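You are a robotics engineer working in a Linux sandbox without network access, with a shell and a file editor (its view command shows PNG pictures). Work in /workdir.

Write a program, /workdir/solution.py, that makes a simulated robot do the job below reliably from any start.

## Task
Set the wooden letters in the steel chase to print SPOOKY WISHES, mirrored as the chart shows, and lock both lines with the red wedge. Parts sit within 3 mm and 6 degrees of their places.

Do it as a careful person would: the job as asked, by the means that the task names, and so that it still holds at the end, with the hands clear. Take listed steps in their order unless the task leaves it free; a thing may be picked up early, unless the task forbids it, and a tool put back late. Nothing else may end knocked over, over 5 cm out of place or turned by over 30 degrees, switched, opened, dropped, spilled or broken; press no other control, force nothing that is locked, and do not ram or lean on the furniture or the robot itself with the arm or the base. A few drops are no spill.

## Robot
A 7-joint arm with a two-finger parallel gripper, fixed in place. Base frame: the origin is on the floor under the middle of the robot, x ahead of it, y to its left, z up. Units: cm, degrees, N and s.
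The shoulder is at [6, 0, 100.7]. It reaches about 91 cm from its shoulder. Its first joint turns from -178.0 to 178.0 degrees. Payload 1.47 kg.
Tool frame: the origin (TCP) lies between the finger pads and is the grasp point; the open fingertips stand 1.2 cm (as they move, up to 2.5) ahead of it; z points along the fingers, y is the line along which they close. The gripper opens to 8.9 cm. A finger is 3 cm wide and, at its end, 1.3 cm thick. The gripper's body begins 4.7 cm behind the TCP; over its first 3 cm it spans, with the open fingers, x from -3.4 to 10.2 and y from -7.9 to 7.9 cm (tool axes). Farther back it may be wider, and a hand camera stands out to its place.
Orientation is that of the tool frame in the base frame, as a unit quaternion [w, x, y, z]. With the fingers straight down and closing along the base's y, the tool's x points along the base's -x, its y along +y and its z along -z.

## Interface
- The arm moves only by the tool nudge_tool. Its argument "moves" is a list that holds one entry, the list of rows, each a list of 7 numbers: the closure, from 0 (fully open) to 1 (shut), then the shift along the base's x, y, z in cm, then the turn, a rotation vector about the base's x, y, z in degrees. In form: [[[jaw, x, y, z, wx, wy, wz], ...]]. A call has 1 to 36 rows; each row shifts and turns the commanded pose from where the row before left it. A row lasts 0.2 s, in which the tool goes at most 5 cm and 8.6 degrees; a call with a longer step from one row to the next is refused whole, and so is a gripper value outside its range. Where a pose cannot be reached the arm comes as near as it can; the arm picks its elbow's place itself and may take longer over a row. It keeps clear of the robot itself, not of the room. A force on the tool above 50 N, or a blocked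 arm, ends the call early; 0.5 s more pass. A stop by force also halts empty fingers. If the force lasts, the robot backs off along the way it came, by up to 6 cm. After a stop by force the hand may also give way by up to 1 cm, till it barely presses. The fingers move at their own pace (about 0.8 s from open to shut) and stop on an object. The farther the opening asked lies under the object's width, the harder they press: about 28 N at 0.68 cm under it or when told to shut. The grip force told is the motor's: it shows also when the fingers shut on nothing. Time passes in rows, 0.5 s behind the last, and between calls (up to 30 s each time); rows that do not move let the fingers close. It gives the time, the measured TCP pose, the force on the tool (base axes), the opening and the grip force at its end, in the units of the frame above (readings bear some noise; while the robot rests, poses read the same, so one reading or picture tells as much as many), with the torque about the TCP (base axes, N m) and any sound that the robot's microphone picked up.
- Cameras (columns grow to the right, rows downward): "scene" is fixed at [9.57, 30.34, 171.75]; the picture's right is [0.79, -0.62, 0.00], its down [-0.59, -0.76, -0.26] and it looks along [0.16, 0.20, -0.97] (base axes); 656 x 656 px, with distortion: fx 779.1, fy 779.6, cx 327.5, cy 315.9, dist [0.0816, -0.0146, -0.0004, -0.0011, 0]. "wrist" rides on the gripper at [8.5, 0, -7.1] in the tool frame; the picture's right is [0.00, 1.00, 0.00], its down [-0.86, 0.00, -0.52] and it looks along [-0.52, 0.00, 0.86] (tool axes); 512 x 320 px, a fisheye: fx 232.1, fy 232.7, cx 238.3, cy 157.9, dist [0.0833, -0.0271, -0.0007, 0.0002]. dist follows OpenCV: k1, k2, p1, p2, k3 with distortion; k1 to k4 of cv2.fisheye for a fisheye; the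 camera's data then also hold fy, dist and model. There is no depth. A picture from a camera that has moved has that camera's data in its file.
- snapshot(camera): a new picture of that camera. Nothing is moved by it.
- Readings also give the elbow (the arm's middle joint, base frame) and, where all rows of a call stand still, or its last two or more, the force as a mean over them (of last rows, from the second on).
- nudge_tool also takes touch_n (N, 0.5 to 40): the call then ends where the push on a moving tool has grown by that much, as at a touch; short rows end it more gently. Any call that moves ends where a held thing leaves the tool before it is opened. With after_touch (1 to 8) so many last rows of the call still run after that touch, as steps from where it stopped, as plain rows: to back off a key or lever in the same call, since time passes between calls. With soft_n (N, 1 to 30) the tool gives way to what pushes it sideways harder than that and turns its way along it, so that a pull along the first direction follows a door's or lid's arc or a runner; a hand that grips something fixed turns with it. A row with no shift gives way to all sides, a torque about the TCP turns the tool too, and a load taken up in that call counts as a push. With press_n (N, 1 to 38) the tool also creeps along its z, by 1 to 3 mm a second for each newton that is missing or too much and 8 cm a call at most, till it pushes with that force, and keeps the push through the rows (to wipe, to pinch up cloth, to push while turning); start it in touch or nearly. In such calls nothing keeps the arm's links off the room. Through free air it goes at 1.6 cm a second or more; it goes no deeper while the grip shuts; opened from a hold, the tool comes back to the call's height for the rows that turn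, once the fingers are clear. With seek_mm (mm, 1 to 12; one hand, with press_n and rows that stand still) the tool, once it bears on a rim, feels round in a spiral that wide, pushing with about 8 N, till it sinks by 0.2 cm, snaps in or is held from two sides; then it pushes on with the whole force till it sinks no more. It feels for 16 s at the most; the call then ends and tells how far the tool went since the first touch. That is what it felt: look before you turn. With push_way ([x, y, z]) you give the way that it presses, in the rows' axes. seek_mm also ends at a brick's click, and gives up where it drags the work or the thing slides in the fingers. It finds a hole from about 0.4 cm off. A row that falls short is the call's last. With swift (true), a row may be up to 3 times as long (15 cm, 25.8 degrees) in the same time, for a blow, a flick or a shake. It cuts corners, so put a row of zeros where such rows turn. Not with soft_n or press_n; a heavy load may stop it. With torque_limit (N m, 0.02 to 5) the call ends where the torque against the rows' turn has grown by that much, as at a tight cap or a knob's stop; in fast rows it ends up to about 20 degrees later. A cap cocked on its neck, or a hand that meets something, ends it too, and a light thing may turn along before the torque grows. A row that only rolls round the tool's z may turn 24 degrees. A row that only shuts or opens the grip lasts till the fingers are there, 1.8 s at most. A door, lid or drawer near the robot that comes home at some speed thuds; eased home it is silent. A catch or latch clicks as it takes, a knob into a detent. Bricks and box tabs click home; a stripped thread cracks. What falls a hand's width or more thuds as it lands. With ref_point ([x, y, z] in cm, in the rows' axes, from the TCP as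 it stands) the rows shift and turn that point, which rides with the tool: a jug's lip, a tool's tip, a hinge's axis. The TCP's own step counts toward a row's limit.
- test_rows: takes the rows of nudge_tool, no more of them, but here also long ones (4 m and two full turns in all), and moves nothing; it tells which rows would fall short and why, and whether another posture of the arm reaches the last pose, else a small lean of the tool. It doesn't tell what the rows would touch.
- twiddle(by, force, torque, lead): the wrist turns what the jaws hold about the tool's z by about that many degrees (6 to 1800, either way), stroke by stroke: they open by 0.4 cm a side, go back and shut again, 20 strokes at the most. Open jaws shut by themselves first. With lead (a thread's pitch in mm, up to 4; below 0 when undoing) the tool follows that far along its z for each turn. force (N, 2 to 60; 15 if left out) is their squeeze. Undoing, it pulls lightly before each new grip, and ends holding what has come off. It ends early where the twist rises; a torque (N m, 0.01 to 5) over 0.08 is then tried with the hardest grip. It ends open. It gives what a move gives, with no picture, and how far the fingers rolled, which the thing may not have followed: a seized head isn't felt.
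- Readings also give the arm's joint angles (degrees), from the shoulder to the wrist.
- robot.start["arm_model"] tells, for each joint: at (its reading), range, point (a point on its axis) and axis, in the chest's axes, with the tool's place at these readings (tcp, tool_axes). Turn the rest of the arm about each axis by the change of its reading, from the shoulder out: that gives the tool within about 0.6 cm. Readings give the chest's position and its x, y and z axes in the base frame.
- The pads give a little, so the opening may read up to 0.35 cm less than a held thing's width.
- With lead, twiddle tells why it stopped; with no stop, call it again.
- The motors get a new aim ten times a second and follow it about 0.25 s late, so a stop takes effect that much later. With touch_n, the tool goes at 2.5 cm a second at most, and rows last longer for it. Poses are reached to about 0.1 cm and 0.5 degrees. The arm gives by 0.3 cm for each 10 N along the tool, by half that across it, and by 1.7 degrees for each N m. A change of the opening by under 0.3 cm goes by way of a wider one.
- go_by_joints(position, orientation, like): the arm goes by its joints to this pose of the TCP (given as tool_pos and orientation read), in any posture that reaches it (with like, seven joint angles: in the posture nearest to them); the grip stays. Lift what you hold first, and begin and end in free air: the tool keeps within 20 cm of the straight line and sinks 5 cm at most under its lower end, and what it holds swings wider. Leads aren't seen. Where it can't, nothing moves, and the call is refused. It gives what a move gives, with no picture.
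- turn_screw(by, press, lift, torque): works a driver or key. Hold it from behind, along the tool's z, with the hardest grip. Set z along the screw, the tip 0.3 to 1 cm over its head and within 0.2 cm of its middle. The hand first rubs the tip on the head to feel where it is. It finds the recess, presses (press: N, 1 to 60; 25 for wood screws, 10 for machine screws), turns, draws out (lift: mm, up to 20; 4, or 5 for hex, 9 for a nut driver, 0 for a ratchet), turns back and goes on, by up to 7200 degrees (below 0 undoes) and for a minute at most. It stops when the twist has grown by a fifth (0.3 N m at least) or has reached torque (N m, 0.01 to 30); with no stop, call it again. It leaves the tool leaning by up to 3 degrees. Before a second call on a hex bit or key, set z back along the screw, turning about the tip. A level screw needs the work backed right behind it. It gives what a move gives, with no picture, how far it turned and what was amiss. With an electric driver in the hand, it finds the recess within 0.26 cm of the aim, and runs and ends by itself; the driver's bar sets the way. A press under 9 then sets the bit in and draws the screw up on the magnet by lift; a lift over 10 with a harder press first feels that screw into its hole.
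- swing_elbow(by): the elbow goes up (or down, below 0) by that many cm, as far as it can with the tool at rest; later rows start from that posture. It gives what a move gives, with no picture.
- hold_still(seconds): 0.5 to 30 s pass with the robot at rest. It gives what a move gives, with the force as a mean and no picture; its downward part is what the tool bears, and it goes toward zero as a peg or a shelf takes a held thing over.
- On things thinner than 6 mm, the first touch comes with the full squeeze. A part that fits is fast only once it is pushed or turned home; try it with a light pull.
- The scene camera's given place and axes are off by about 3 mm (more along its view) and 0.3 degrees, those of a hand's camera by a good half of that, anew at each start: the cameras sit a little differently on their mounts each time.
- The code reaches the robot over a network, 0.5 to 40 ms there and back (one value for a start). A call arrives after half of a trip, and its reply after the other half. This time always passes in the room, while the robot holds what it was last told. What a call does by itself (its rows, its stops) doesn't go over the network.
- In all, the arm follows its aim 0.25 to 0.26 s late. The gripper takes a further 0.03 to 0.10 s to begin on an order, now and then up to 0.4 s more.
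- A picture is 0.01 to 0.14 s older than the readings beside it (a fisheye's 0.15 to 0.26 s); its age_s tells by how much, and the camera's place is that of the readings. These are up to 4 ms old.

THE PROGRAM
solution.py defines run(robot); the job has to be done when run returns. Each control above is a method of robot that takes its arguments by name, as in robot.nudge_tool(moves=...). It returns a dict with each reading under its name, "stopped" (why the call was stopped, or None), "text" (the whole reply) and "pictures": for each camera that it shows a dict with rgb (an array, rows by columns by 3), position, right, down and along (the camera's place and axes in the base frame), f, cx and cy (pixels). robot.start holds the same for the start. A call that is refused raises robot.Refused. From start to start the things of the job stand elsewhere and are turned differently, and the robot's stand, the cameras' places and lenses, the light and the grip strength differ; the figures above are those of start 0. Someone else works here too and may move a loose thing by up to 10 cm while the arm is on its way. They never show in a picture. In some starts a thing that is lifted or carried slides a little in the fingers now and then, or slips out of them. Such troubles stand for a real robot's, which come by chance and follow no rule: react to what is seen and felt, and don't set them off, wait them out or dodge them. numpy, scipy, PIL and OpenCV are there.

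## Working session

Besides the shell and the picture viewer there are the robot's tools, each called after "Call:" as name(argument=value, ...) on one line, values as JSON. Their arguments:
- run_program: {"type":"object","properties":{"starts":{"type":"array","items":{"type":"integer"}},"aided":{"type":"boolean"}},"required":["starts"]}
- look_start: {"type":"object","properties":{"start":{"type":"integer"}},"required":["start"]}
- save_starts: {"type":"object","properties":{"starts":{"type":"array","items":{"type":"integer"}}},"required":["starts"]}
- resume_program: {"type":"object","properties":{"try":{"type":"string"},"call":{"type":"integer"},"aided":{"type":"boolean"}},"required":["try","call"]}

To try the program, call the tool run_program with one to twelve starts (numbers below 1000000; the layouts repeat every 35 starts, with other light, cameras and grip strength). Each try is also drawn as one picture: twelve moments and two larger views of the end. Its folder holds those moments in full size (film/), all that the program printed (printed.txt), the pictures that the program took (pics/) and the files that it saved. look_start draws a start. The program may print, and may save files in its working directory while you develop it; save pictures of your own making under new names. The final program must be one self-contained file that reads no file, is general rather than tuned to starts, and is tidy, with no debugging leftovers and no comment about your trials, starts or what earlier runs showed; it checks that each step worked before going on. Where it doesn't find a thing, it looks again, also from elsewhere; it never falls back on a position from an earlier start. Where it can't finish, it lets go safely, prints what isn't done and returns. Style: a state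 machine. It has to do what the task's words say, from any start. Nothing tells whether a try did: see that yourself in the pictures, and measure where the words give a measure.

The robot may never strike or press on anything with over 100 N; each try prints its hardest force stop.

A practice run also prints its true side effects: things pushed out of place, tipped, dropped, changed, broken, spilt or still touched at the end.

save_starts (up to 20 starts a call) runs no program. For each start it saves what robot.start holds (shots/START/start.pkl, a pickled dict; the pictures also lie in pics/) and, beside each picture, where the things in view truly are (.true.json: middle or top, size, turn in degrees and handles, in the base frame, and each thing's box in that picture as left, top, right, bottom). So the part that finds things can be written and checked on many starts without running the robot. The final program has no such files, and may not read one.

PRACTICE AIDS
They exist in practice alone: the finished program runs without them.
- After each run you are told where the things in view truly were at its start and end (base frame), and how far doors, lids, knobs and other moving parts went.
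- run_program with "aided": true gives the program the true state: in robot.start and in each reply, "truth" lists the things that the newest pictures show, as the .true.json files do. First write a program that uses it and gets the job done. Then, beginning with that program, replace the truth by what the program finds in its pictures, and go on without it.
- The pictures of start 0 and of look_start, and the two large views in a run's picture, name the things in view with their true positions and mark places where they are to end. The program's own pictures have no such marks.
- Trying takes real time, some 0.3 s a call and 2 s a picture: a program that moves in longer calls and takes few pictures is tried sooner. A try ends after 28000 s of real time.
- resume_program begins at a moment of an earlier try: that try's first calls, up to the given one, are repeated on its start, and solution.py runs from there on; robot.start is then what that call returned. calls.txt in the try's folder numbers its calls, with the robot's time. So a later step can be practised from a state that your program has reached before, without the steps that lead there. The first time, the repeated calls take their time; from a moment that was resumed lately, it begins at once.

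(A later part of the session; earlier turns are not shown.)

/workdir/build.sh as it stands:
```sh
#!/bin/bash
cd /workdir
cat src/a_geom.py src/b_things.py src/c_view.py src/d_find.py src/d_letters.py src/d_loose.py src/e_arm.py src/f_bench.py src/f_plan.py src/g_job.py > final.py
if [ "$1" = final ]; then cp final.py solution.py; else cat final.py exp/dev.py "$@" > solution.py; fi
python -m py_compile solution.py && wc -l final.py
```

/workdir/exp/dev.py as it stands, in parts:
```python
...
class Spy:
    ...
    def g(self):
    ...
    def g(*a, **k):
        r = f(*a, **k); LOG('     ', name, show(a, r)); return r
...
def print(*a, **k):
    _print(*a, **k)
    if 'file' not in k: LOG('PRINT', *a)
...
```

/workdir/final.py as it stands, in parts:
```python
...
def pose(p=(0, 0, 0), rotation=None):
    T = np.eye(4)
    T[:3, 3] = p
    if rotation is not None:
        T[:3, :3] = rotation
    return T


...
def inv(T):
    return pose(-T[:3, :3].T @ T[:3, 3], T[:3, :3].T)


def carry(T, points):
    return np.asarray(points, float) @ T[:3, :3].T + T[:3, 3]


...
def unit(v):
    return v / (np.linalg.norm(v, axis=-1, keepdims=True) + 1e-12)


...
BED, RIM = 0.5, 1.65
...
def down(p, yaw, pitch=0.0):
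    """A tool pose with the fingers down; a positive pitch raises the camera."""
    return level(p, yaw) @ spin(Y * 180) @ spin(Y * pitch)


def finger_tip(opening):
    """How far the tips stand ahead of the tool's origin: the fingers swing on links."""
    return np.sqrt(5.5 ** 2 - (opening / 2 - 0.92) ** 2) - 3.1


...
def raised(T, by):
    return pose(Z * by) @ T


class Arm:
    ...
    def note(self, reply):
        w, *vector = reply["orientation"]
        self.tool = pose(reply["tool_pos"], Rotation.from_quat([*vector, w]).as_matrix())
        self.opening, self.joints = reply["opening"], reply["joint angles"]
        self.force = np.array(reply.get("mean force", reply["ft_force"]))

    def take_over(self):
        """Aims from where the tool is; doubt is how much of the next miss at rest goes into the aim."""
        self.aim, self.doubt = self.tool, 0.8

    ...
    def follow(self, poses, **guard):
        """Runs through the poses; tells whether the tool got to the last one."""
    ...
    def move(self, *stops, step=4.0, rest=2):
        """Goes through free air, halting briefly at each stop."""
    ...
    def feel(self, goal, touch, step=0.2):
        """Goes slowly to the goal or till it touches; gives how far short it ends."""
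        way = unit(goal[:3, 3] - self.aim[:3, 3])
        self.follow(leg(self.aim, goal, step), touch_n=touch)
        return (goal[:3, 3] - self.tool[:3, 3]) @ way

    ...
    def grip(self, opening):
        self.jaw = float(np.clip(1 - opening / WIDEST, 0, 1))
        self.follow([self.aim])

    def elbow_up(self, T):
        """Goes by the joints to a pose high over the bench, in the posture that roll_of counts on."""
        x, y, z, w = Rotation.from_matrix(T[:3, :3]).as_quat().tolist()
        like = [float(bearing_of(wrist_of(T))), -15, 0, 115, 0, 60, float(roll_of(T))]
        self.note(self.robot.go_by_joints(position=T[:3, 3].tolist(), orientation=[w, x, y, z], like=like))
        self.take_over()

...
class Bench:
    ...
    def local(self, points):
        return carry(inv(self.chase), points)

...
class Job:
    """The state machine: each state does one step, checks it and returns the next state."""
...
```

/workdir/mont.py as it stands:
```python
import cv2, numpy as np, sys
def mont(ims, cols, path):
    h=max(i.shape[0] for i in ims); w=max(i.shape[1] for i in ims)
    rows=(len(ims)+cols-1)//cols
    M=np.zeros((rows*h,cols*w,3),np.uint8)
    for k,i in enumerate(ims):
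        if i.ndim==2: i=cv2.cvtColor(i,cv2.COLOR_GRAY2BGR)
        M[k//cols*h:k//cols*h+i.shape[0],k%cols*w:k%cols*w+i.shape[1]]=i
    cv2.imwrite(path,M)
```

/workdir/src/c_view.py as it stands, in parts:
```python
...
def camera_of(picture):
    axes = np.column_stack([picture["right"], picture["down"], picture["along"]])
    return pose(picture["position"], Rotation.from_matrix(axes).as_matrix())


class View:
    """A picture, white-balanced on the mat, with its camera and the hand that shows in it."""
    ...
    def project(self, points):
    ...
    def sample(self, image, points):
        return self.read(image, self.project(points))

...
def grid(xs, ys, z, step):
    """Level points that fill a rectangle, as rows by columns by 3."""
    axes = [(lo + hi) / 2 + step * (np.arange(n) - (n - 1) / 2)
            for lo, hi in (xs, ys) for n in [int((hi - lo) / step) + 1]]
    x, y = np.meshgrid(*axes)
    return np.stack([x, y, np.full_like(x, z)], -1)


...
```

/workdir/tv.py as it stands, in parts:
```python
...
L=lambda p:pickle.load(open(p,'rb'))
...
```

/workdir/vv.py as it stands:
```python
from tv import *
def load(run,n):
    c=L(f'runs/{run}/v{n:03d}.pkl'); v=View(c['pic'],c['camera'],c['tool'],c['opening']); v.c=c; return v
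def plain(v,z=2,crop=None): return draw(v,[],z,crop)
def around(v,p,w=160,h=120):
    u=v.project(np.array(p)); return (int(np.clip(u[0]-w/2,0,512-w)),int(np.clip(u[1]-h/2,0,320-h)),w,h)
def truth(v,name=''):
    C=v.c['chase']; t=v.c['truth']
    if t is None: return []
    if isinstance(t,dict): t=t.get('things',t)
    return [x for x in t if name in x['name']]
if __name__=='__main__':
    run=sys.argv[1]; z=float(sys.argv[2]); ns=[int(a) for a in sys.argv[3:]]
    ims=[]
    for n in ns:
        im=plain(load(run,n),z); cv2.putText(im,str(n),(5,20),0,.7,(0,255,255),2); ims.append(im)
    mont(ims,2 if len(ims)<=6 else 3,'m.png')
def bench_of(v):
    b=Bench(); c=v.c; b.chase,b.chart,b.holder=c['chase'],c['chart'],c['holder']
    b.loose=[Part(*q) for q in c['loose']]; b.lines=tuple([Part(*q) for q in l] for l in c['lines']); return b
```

```bash
cd /workdir && cat > t7.py <<'E'
from vv import *
run='015_start5'; ims=[]
for n in (22,25,26,27,28,35):
    v=load(run,n); b=bench_of(v)
    im=plain(v,2.5,around(v,carry(b.chase,[-1,2.3,2]),200,140)); cv2.putText(im,str(n),(5,20),0,.7,(0,255,255),2); ims.append(im)
mont(ims,3,'m.png')
C=b.chase
for n in range(20,50):
    v=load(run,n); o=[(b.local(np.array(x['centre'])).round(1),x['tilt']) for x in truth(v,'letter o')]
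    print(n,[q for q in o if abs(q[0][0])<1.2],end='; ')
E
python t7.py
```

```text
20 [(array([-0.5,  2.2,  1.7]), 0)]; 21 [(array([0.1, 2.4, 1.7]), 0)]; 22 [(array([0.1, 2.4, 1.7]), 0)]; 23 [(array([0.1, 2.4, 1.7]), 0)]; 24 [(array([0.1, 2.4, 1.7]), 0)]; 25 [(array([-0.4,  2.3,  1.9]), 59)]; 26 [(array([-0.4,  2.3,  1.9]), 59)]; 27 [(array([0. , 2.3, 1.5]), 90)]; 28 [(array([0. , 2.3, 1.5]), 90)]; 29 [(array([0. , 2.3, 1.5]), 90)]; 30 [(array([0. , 2.3, 1.5]), 90)]; 31 [(array([0. , 2.3, 1.5]), 90)]; 32 [(array([0. , 2.3, 1.5]), 90)]; 33 [(array([0. , 2.3, 1.5]), 90)]; 34 [(array([0. , 2.3, 1.5]), 90)]; 35 [(array([0. , 2.3, 1.5]), 90)]; 36 [(array([0. , 2.3, 1.5]), 90)]; 37 [(array([-0.1,  2.3,  1.5]), 90)]; 38 [(array([0. , 2.3, 1.5]), 90)]; 39 [(array([0. , 2.3, 1.5]), 90)]; 40 [(array([0. , 2.3, 1.5]), 90)]; 41 [(array([0. , 2.3, 1.5]), 90)]; 42 [(array([0. , 2.3, 1.5]), 90)]; 43 [(array([0. , 2.3, 1.5]), 90)]; 44 [(array([0. , 2.3, 1.5]), 90)]; 45 [(array([0. , 2.3, 1.5]), 90)]; 46 [(array([0. , 2.3, 1.5]), 90)]; 47 [(array([0. , 2.3, 1.5]), 90)]; 48 [(array([0. , 2.3, 1.5]), 90)]; 49 [(array([0. , 2.3, 1.5]), 90)]; 
```

View /workdir/m.png

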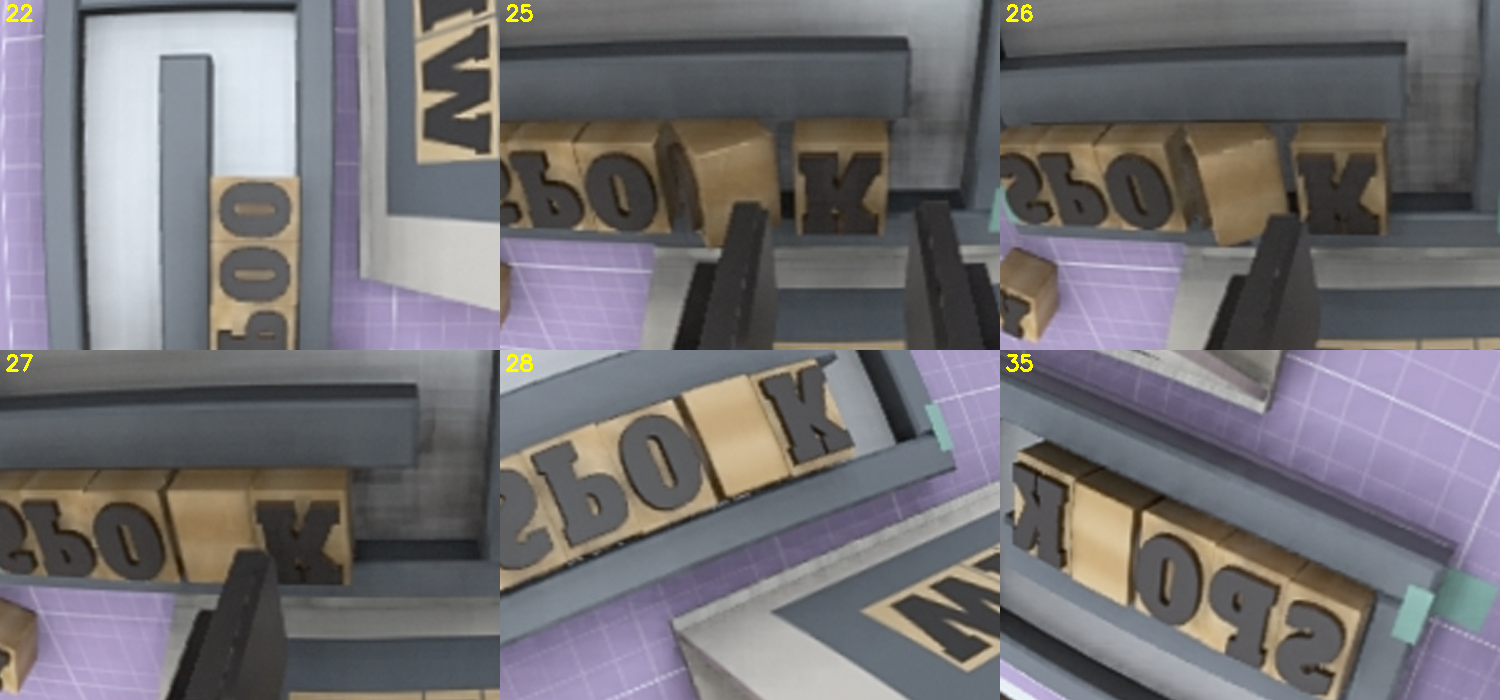

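```bash
cd /workdir && cat > t7.py <<'E'
from vv import *
ims=[]
for run,n in (('015_start5',5),('015_start5',24),('015_start5',22),('015_start5',19)):
    v=load(run,n); im=plain(v,1.9)
    for T,s in v.hand:
        ring=cv2.convexHull(np.int32(1.9*v.project(carry(T,s.corners)))); cv2.polylines(im,[ring],True,(0,255,0),1)
    cv2.putText(im,'%.1f'%v.opening,(5,20),0,.7,(0,255,255),2); ims.append(im)
mont(ims,2,'m.png')
E
python t7.py; ls runs/015_start5/film; grep -h -B1 -A3 "^CLOSE_GAP" runs/01[2-5]*/log.txt | grep " n[0-9]* [45] " | cut -c1-110 | head -20
```

```text
00_0s.png
01_19s.png
02_62s.png
03_88s.png
04_119s.png
05_153s.png
06_214s.png
07_283s.png
08_364s.png
09_453s.png
10_649s.png
11_736s.png
    #82 151s n8 4 [-2.98  2.28  3.88] yaw -90.2 tilt 170 F [ 1. -1.  1.] op 0.0 J [130  60  21]  
    #94 171s n9 4 [-1.13  2.2   4.05] yaw -90.1 tilt 170 F [-0. -0.  0.] op 0.0 J [130  58  18]  
    #124 232s n9 4 [-3.35  2.31  4.08] yaw 0.0 tilt 170 F [0. 0. 1.] op 0.0 J [148  63 -72]  
    #81 160s n9 4 [-3.15  2.4   3.92] yaw -90.1 tilt 170 F [ 0.  1. -0.] op 0.0 J [134  59  22]  
    #115 230s n8 4 [-2.9   2.37  4.06] yaw 0.1 tilt 170 F [ 1.  0. -0.] op 0.0 J [149  62 -72]  
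    #155 240s n9 4 [-5.5   1.27  4.39] yaw -90.2 tilt 180 F [ 0. -0.  0.] op 0.0 J [42 62 58]  
    #293 444s n9 4 [-6.38 -2.4   4.3 ] yaw 0.0 tilt 180 F [ 1. -0. -1.] op 0.0 J [ 49  61 -24]  
    #324 490s n9 4 [-7.43 -1.96  4.09] yaw -0.1 tilt 180 F [-0. -0.  3.] op 0.02 J [ 47  62 -25]  
    #121 196s n8 4 [-3.54  2.43  3.64] yaw -0.1 tilt 180 F [-1.  1.  0.] op 0.0 J [-13  58 -70]  
    #197 330s n9 4 [ 1.97 -2.44  3.61] yaw 179.8 tilt 180 F [-0.  0. -0.] op 0.0 J [-42  55  92]  
    #232 376s n8 4 [ 0.14 -2.26  4.33] yaw -90.0 tilt 180 F [-0.  1. -0.] op 0.0 J [-24  51  13]  
    #118 180s n8 4 [-2.75  2.22  4.27] yaw 90.1 tilt 180 F [ 0.  0. -0.] op 0.0 J [  66   77 -114]  
    #152 222s n9 4 [-5.69  2.38  4.76] yaw 89.7 tilt 180 F [-1. -0. -0.] op 0.0 J [  64   80 -116] stopped in 
    #160 230s n9 4 [-5.63  2.3   4.14] yaw 90.2 tilt 180 F [ 2.  1. -1.] op 0.0 J [  63   78 -116]  
    #243 394s n8 4 [-8.24  2.11  4.29] yaw 89.8 tilt 180 F [-1. -1. -1.] op 0.01 J [  62   80 -118]  
    #251 407s n8 4 [-6.91  2.33  4.14] yaw 90.0 tilt 180 F [-0.  1.  0.] op 0.0 J [  63   80 -117]  
    #417 658s n8 4 [-7.57 -2.3   4.11] yaw -0.0 tilt 180 F [-2. -0. -0.] op 0.0 J [ 45  67 -25]  
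```

View /workdir/m.png

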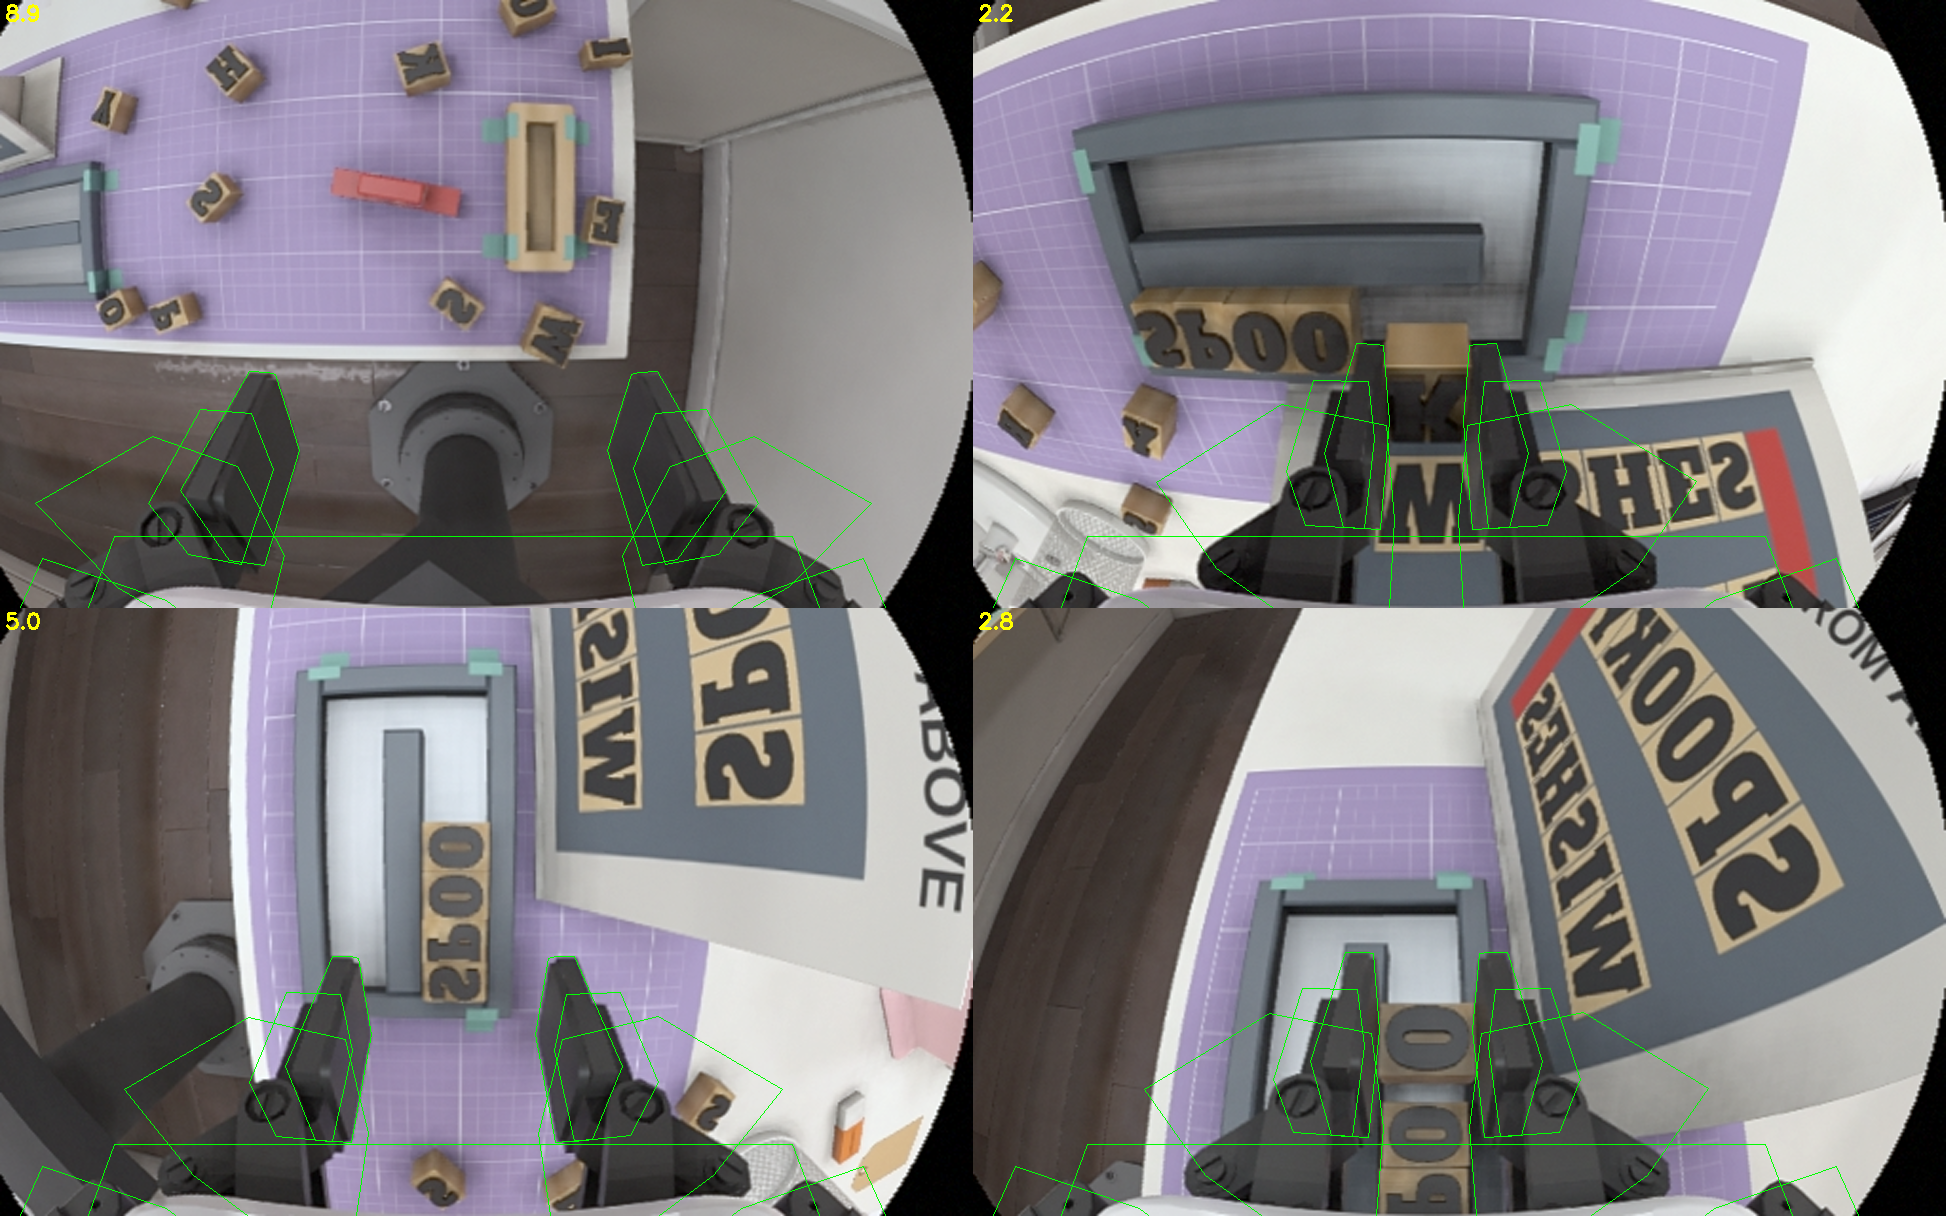

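```bash
cd /workdir && cat > exp/finger.py <<'E'

def run(robot):
    global _J
    _J = J = Job(Spy(robot)); arm = J.arm
    C = J.bench.chase = np.array([[0.707599, 0.706614, -0.0, 15.842314], [-0.706614, 0.707599, -0.0, 66.731779], [0.0, 0.0, 1.0, 74.999999], [0.0, 0.0, 0.0, 1.0]])
    arm.elbow_up(C @ down([0, -8, 22], -90))
    def touch(T, way, far=1.6):
        arm.move(raised(T, 3), T, step=2)
        arm.feel(pose(C[:3, :3] @ way * far) @ T, 3, 0.06)
        p = carry(inv(C), arm.tool[:3, 3]); f = arm.force @ C[:3, :3]
        arm.move(T, raised(T, 3), step=2)
        return p, f
    for op in (0.0, 3.0):
        arm.grip(op); tip = finger_tip(arm.opening); h = arm.opening / 2
        for depth in (0.25, 0.7, 1.35):
            z = RIM - depth + tip
            a = touch(C @ down([-8.29 - h - 1.9, 0, z], -90), X)[0]; b = touch(C @ down([-6.99 + h + 1.9, -2.35, max(z, BED + .15 + tip)], -90), -X)[0] if op else None
            c = touch(C @ down([8.29 + h + 1.9, -3.5, z], -90), -X)[0] if False else None
            print('op %.1f depth %.2f outer %.2f' % (op, depth, -8.29 - a[0] - h), '' if b is None else 'other %.2f' % (b[0] + 6.99 - h), 'z %.2f' % (RIM + tip - a[2]))
        z = RIM - 0.7 + tip
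        a = touch(C @ down([0, -5.1 - 2.3, z], -90), Y)[0]; print('  +x side %.2f' % (-5.1 - a[1]))
        a = touch(C @ down([-12, 0, tip + 0.8], -90), -Z)[0]; print('  tip %.2f model %.2f' % (a[2], tip))
    arm.grip(0)
    for dy in (0.9, 1.05, 1.2, 1.35):
        tip = finger_tip(0)
        a = touch(C @ down([-8.29 - dy, 0, RIM + 0.4 + tip], -90), -Z, 1.9)[0]; print('down beside at %.2f (%.2f): depth %.2f' % (dy, -8.29 - a[0], RIM + tip - a[2]))
E
git status 2>/dev/null | head -1; ./build.sh exp/finger.py
```

```text
1723 final.py
```

Call:
run_program(starts=[0], aided=true)

```text
start 0: the program crashed; ended at 8 s after 3 calls; force stops 0; side effects: none; picture: runs/016_start0/film.png
truly, at the start (base frame, cm): letter s block middle [32.0, 42.9, 76.2], turned 135.0 degrees; letter p block middle [39.2, 52.6, 76.2], turned 106.0 degrees; letter o block middle [37.9, 64.2, 76.2], turned -40.0 degrees; letter o block middle [37.2, 40.9, 76.2], turned -156.0 degrees; letter k block middle [36.4, 56.6, 76.2], turned 55.0 degrees; letter y block middle [21.0, 52.9, 76.2], turned 39.0 degrees; letter w block middle [53.0, 49.0, 76.2], turned 176.0 degrees; letter i block middle [35.3, 68.5, 76.2], turned 122.0 degrees; letter s block middle [22.5, 58.1, 76.2], turned 51.0 degrees; letter h block middle [28.0, 56.5, 76.2], turned 158.0 degrees; letter e block middle [32.7, 61.2, 76.2], turned 66.0 degrees; letter s block middle [30.0, 49.5, 76.2], turned 74.0 degrees; locking wedge middle [44.2, 48.1, 77.0], turned 93.0 degrees
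truly, at the end (base frame, cm): letter s block middle [32.0, 42.9, 76.2], turned 135.0 degrees; letter p block middle [39.2, 52.6, 76.2], turned 106.0 degrees; letter o block middle [37.9, 64.2, 76.2], turned -40.0 degrees; letter o block middle [37.2, 40.9, 76.2], turned -156.0 degrees; letter k block middle [36.4, 56.6, 76.2], turned 55.0 degrees; letter y block middle [21.0, 52.9, 76.2], turned 39.0 degrees; letter w block middle [53.0, 49.0, 76.2], turned 176.0 degrees; letter i block middle [35.3, 68.5, 76.2], turned 122.0 degrees; letter s block middle [22.5, 58.1, 76.2], turned 51.0 degrees; letter h block middle [28.0, 56.5, 76.2], turned 158.0 degrees; letter e block middle [32.7, 61.2, 76.2], turned 66.0 degrees; letter s block middle [30.0, 49.5, 76.2], turned 74.0 degrees; locking wedge middle [44.2, 48.1, 77.0], turned 93.0 degrees; type chart middle [20.7, 79.4, 83.1], turned -35.0 degrees; mounted word stamp middle [38.7, 93.0, 76.1], turned 177.0 degrees; pen pot middle [48.4, 67.5, 79.9], turned 135.0 degrees
Traceback (most recent call last):
  File "solution.py", line 1809, in run
    a = touch(C @ down([-8.29 - h - 1.9, 0, z], -90), X)[0]; b = touch(C @ down([-6.99 + h + 1.9, -2.35, max(z, BED + .15 + tip)], -90), -X)[0] if op else None
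        ~~~~~^^^^^^^^^^^^^^^^^^^^^^^^^^^^^^^^^^^^^^^^^^^
  File "solution.py", line 1800, in touch
    arm.move(raised(T, 3), T, step=2)
    ~~~~~~~~^^^^^^^^^^^^^^^^^^^^^^^^^
  File "solution.py", line 931, in move
    raise Trouble("the arm was stopped on its way")
<run_path>.Trouble: the arm was stopped on its way
```

```bash
cd /workdir && cat runs/016_start0/log.txt | cut -c1-200; grep -A12 "^LOCATE" runs/014_start0/log.txt | cut -c1-140 | head -14
```

```text
    #1 4s go_by_joints  [-0.03 -7.94 21.99] yaw -90.1 tilt 180 F [-0.  0.  0.] op 8.9 J [ 1 74 42]  
    #2 6s n1  [ 0.   -7.93 22.02] yaw -90.1 tilt 180 F [0. 0. 0.] op 0.0 J [ 1 74 42]  
    #3 8s n16  [-8.63 -1.35  9.14] yaw -90.1 tilt 180 F [-0.  0. -1.] op 0.0 J [ 1 86 43]  SHORT
LOCATE 
    #2 4s go_by_joints  [ 26.47  34.46 106.74] yaw -120.7 F [-0.  0.  0.] op 8.9 J [ 22  49 -18]  
    #3 view 1 [ 0.01  0.2  -0.  ]
    #4 8s n12  [ 11.64  64.14 100.05] yaw -135.1 F [ 0.  0. -0.] op 8.9 J [120  50  34]  
    #5 view 2 
  chase [15.96 66.87 75.  ] -45.05990982358008 chart [-5.44 12.22 -0.  ] yaw 9.8 tilt 0
SURVEY 
    #7 11s n12  [16.91  4.73 18.3 ] yaw -89.9 tilt 158 F [ 0. -0.  0.] op 8.9 J [126  39   8]  
    #8 view 3 
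    #10 20s n8  [33.02  6.53 18.15] yaw -89.9 tilt 158 F [-1.  1.  1.] op 8.9 J [127  35 -11]  
    #11 view 4 
    #13 27s n9  [33.87 -6.12 18.18] yaw -89.8 tilt 158 F [0. 0. 1.] op 8.9 J [116  31  32]  
    #14 view 5 
```

```bash
cd /workdir && cat > exp/finger.py <<'E'

def run(robot):
    global _J
    _J = J = Job(Spy(robot)); arm = J.arm
    C = J.bench.chase = np.array([[0.707599, 0.706614, -0.0, 15.842314], [-0.706614, 0.707599, -0.0, 66.731779], [0.0, 0.0, 1.0, 74.999999], [0.0, 0.0, 0.0, 1.0]])
    arm.elbow_up(C @ down([3, -8, 22], -90))
    def touch(T, way, far=1.6):
        arm.move(raised(T, 2), T, step=2)
        arm.feel(pose(C[:3, :3] @ way * far) @ T, 3, 0.06)
        p = carry(inv(C), arm.tool[:3, 3]); f = arm.force @ C[:3, :3]
        arm.move(T, raised(T, 2), step=2)
        return p
    arm.grip(4.2); tip = finger_tip(arm.opening); h = arm.opening / 2
    arm.move(C @ down([3, -3, 10], 0))
    for depth in (0.25, 0.6, 1.0):
        T = C @ down([3, 0, RIM - depth + tip], 0)
        a, b = touch(T, Y), touch(T, -Y)
        print('depth %.2f thick %.2f (%.2f %.2f)' % (depth, 3.8 - h - (a[1] - b[1]) / 2, a[1], b[1]))
    T = C @ down([4.5, 0, RIM - .7 + tip], 0); print('-x side %.2f' % (6.99 - touch(T, X)[0]))
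    print('tip %.2f model %.2f' % (touch(C @ down([3, 0, BED + tip + .6], 0), -Z)[2] - BED, tip))
    for side in (1, -1):
      for dy in (0.85, 1.0, 1.15):
        a = touch(C @ down([3, side * (3.8 - h - dy), RIM + 0.4 + tip], 0), -Z, 1.4); print('down at %.2f (%.2f): depth %.2f' % (dy, 3.8 - h - abs(a[1]), RIM + tip - a[2]))
    arm.grip(0); tip = finger_tip(0); arm.move(C @ down([3, -7, 8], 0))
    for depth in (0.4, 1.4):
        print('shut depth %.1f thick %.2f' % (depth, -5.1 - touch(C @ down([3, -7.2, RIM - depth + tip], 0), Y)[1]))
    arm.move(C @ down([3, -7, 8], -90))
    print('+x side %.2f' % (-5.1 - touch(C @ down([3, -7.4, RIM - .7 + tip], -90), Y)[1]))
E
./build.sh exp/finger.py
```

```text
1723 final.py
```

Call:
run_program(starts=[0], aided=true)

```text
start 0: the program ran to its end; ended at 144 s after 57 calls; force stops 0; side effects: none; picture: runs/017_start0/film.png
truly, at the start (base frame, cm): letter s block middle [32.0, 42.9, 76.2], turned 135.0 degrees; letter p block middle [39.2, 52.6, 76.2], turned 106.0 degrees; letter o block middle [37.9, 64.2, 76.2], turned -40.0 degrees; letter o block middle [37.2, 40.9, 76.2], turned -156.0 degrees; letter k block middle [36.4, 56.6, 76.2], turned 55.0 degrees; letter y block middle [21.0, 52.9, 76.2], turned 39.0 degrees; letter w block middle [53.0, 49.0, 76.2], turned 176.0 degrees; letter i block middle [35.3, 68.5, 76.2], turned 122.0 degrees; letter s block middle [22.5, 58.1, 76.2], turned 51.0 degrees; letter h block middle [28.0, 56.5, 76.2], turned 158.0 degrees; letter e block middle [32.7, 61.2, 76.2], turned 66.0 degrees; letter s block middle [30.0, 49.5, 76.2], turned 74.0 degrees; locking wedge middle [44.2, 48.1, 77.0], turned 93.0 degrees
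truly, at the end (base frame, cm): letter s block middle [32.0, 42.9, 76.2], turned 135.0 degrees; letter p block middle [39.2, 52.6, 76.2], turned 106.0 degrees; letter o block middle [37.9, 64.2, 76.2], turned -40.0 degrees; letter o block middle [37.2, 40.9, 76.2], turned -156.0 degrees; letter k block middle [36.4, 56.6, 76.2], turned 55.0 degrees; letter y block middle [21.0, 52.9, 76.2], turned 39.0 degrees; letter w block middle [53.0, 49.0, 76.2], turned 176.0 degrees; letter i block middle [35.3, 68.5, 76.2], turned 122.0 degrees; letter s block middle [22.5, 58.1, 76.2], turned 51.0 degrees; letter h block middle [28.0, 56.5, 76.2], turned 158.0 degrees; letter e block middle [32.7, 61.2, 76.2], turned 66.0 degrees; letter s block middle [30.0, 49.5, 76.2], turned 74.0 degrees; locking wedge middle [44.2, 48.1, 77.0], turned 93.0 degrees; type chart middle [20.7, 79.4, 83.1], turned -35.0 degrees; pen pot middle [48.4, 67.5, 79.9], turned 135.0 degrees; mounted word stamp middle [38.7, 93.0, 76.1], turned 177.0 degrees
depth 0.25 thick 0.77 (1.06 -0.85)
depth 0.60 thick 1.19 (0.53 -0.53)
depth 1.00 thick 1.38 (0.33 -0.34)
-x side 1.49
tip 2.43 model 2.28
down at 0.85 (0.76): depth -0.00
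down at 1.00 (1.10): depth 0.12
down at 1.15 (1.13): depth 0.06
down at 0.85 (1.20): depth 0.09
down at 1.00 (1.13): depth 0.06
down at 1.15 (1.10): depth 0.90
shut depth 0.4 thick 1.30
shut depth 1.4 thick 1.30
+x side 1.62
```

```bash
cd /workdir && python -c "
import cv2,glob
for f in sorted(glob.glob('runs/015_start5/film/*'))[:1]+['runs/015_start5/film.png']: print(f,cv2.imread(f).shape)
"; cat t3.py; python - <<'E'
import pickle,numpy as np
w=pickle.load(open('/workdir/world010.pkl','rb')); print(type(w), list(w)[:20]); k=list(w)[0]; print(type(w[k]), [type(x) for x in w[k]] if not isinstance(w[k],dict) else list(w[k]))
E
```

```text
runs/015_start5/film/00_0s.png (400, 640, 3)
runs/015_start5/film.png (1000, 1280, 3)
from tv import *
from types import SimpleNamespace as NS
W=L('world010.pkl')
def world(s):
    C,K,H,Tw=W[s]; b=Bench(); b.chase,b.chart,b.holder=C,K,H
    for x in json.load(open(f'shots/{s}/pics/000_scene.true.json'))['things']:
        if 'letter' in x['name']: b.loose.append(Part(x['name'].split()[1].upper(),level([*x['centre'][:2],75],x['yaw'])))
        if 'wedge' in x['name']: b.loose.append(Part(WEDGE,Tw if x['tilt']>5 else level([*x['centre'][:2],x['foot_top_z'][0]],x['yaw'])))
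    return b
if __name__=='__main__':
  for s in [int(a) for a in sys.argv[1:]] or W:
    b=world(s); arm=NS(aim=b.chase@down([20,0,20],270,22),opening=4.,can_reach=lambda st:True); P=Planner(arm,b); t0=time.time(); out=[]
    for _ in range(16):
        if not b.wanted(): break
        name,line=b.wanted()[0]; part=[p for p in b.loose if p.name==name][0]
        plan=P.into_chase(part,line) or (tilt_of(part.pose)>45 and P.onto_mat(part,line,righting=True)) or P.onto_mat(part,line) or P.onto_mat(part,line,by_corners=True)
        if not plan: out.append(name+' NONE'); break
        g=plan.grasp.tool; pit=np.degrees(np.arcsin(plan.pick[2,0]))
        try:
            arm.opening=plan.opening; r1=P.route(raised(plan.pick,APPROACH)); arm.aim=raised(plan.pick,APPROACH); arm.opening=plan.grasp.width
            r2=P.route(raised(plan.goal@g,HOVER),part,plan.grasp); arm.aim=raised(plan.goal@g,HOVER); hh=max((T@inv(g))[2,3] for T in r2)-75
        except Trouble:
            hh=-1; O=Obstacles(b.scene(part)); print('  fail',name,arm.opening==plan.opening,[(b.local(T[:3,3]),round(wrap(yaw_of(T)-yaw_of(b.chase))),[round(O.clearance(q),2) for q in hand_at(T,arm.opening)]) for T in (arm.aim,raised(plan.pick,APPROACH),raised(plan.goal@g,HOVER))])
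        intr=b.intrusion(hand_at(plan.pick,plan.opening)[1])
        out.append('%s%s%s%d h%.0f%s'%(name[0],'' if plan.final else '>mat','x' if abs(g[1,1])<.7 else '|',round(pit),hh,' i%.0f'%intr if intr>.5 else ''))
        if plan.final:
            b.loose.remove(part)
            if line is None: b.wedge=part
            else: part.pose=b.chase@slots(line)[len(b.lines[line])][1]; b.lines[line].append(part)
        else: part.pose=plan.goal
    print(s,', '.join(out),round(time.time()-t0))
<class 'dict'> [1, 3, 4, 5, 15, 19, 20, 22, 25, 26, 29, 32]
<class 'tuple'> [<class 'numpy.ndarray'>, <class 'numpy.ndarray'>, <class 'numpy.ndarray'>, <class 'numpy.ndarray'>]
```

View /workdir/runs/015_start5/film.png

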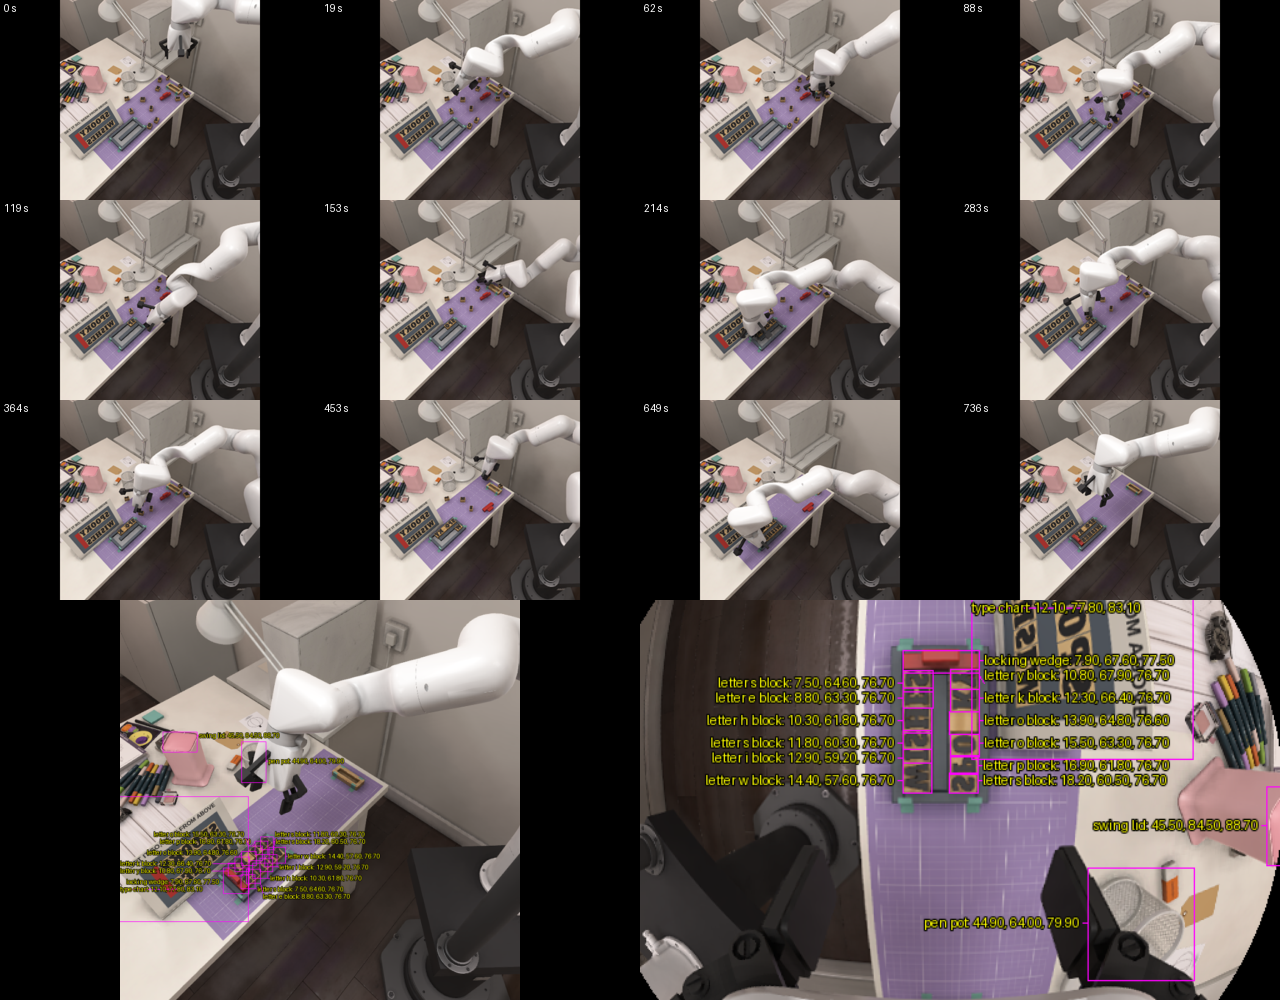

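```bash
cd /workdir && cat > exp/shape.py <<'E'

def run(robot):
    global _J
    _J = J = Job(Spy(robot)); arm = J.arm
    T = pose([28, 42, 135], Rotation.from_matrix(np.column_stack([-Z, np.cross(unit(np.array([.45, .9, 0])), -Z), unit(np.array([.45, .9, 0]))])).as_matrix())
    x, y, z, w = Rotation.from_matrix(T[:3, :3]).as_quat().tolist()
    arm.move(raised(arm.aim, 10))
    arm.note(J.robot.go_by_joints(position=T[:3, 3].tolist(), orientation=[w, x, y, z])); arm.take_over()
    out = []
    for op in (8.9, 5, 3.4, 2.8, 1.5, 0):
        arm.grip(op); arm.follow([arm.aim] * 3)
        out.append((arm.opening, arm.tool, J.robot.snapshot(camera='scene')['pictures']['scene']))
    pickle.dump(out, open('shape.pkl', 'wb'))
E
./build.sh exp/shape.py
```

```text
1723 final.py
```

Call:
run_program(starts=[0])

```text
start 0: the program ran to its end; ended at 19 s after 20 calls; force stops 0; side effects: none; picture: runs/018_start0/film.png
truly, at the start (base frame, cm): letter s block middle [32.0, 42.9, 76.2], turned 135.0 degrees; letter p block middle [39.2, 52.6, 76.2], turned 106.0 degrees; letter o block middle [37.9, 64.2, 76.2], turned -40.0 degrees; letter o block middle [37.2, 40.9, 76.2], turned -156.0 degrees; letter k block middle [36.4, 56.6, 76.2], turned 55.0 degrees; letter y block middle [21.0, 52.9, 76.2], turned 39.0 degrees; letter w block middle [53.0, 49.0, 76.2], turned 176.0 degrees; letter i block middle [35.3, 68.5, 76.2], turned 122.0 degrees; letter s block middle [22.5, 58.1, 76.2], turned 51.0 degrees; letter h block middle [28.0, 56.5, 76.2], turned 158.0 degrees; letter e block middle [32.7, 61.2, 76.2], turned 66.0 degrees; letter s block middle [30.0, 49.5, 76.2], turned 74.0 degrees; locking wedge middle [44.2, 48.1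, 77.0], turned 93.0 degrees
truly, at the end (base frame, cm): letter s block middle [32.0, 42.9, 76.2], turned 135.0 degrees; letter p block middle [39.2, 52.6, 76.2], turned 106.0 degrees; letter o block middle [37.9, 64.2, 76.2], turned -40.0 degrees; letter k block middle [36.4, 56.6, 76.2], turned 55.0 degrees; letter y block middle [21.0, 52.9, 76.2], turned 39.0 degrees; letter i block middle [35.3, 68.5, 76.2], turned 122.0 degrees; letter s block middle [22.5, 58.1, 76.2], turned 51.0 degrees; letter h block middle [28.0, 56.5, 76.2], turned 158.0 degrees; letter e block middle [32.7, 61.2, 76.2], turned 66.0 degrees; letter s block middle [30.0, 49.5, 76.2], turned 74.0 degrees
```

```bash
cd /workdir && cat > t7.py <<'E'
from tv import *
out=L('runs/018_start0/shape.pkl'); ims=[]
for op,T,pic in out:
    v=View(pic,camera_of(pic)); g=grid((-10,10),(-15,4),0,.04)
    P=carry(T,np.stack([0*g[...,0],g[...,0],g[...,1]],-1))
    im=np.clip(np.stack([v.sample(np.float32(pic['rgb'][...,c]),P) for c in (2,1,0)],-1)*1.3,0,255).astype(np.uint8).copy()
    for y in range(-10,11,2): cv2.line(im,(int((y+10)/.04),0),(int((y+10)/.04),999),(0,200,0) if y else (0,0,255),1)
    for z in range(-14,4,2): cv2.line(im,(0,int((z+15)/.04)),(999,int((z+15)/.04)),(0,200,0) if z else (0,0,255),1)
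    cv2.putText(im,'%.1f'%op,(5,20),0,.7,(0,255,255),2); ims.append(im)
print(carry(inv(T),v.eye)); mont(ims,3,'m.png')
E
python t7.py
```

```text
[-36.68  11.38 -18.64]
```

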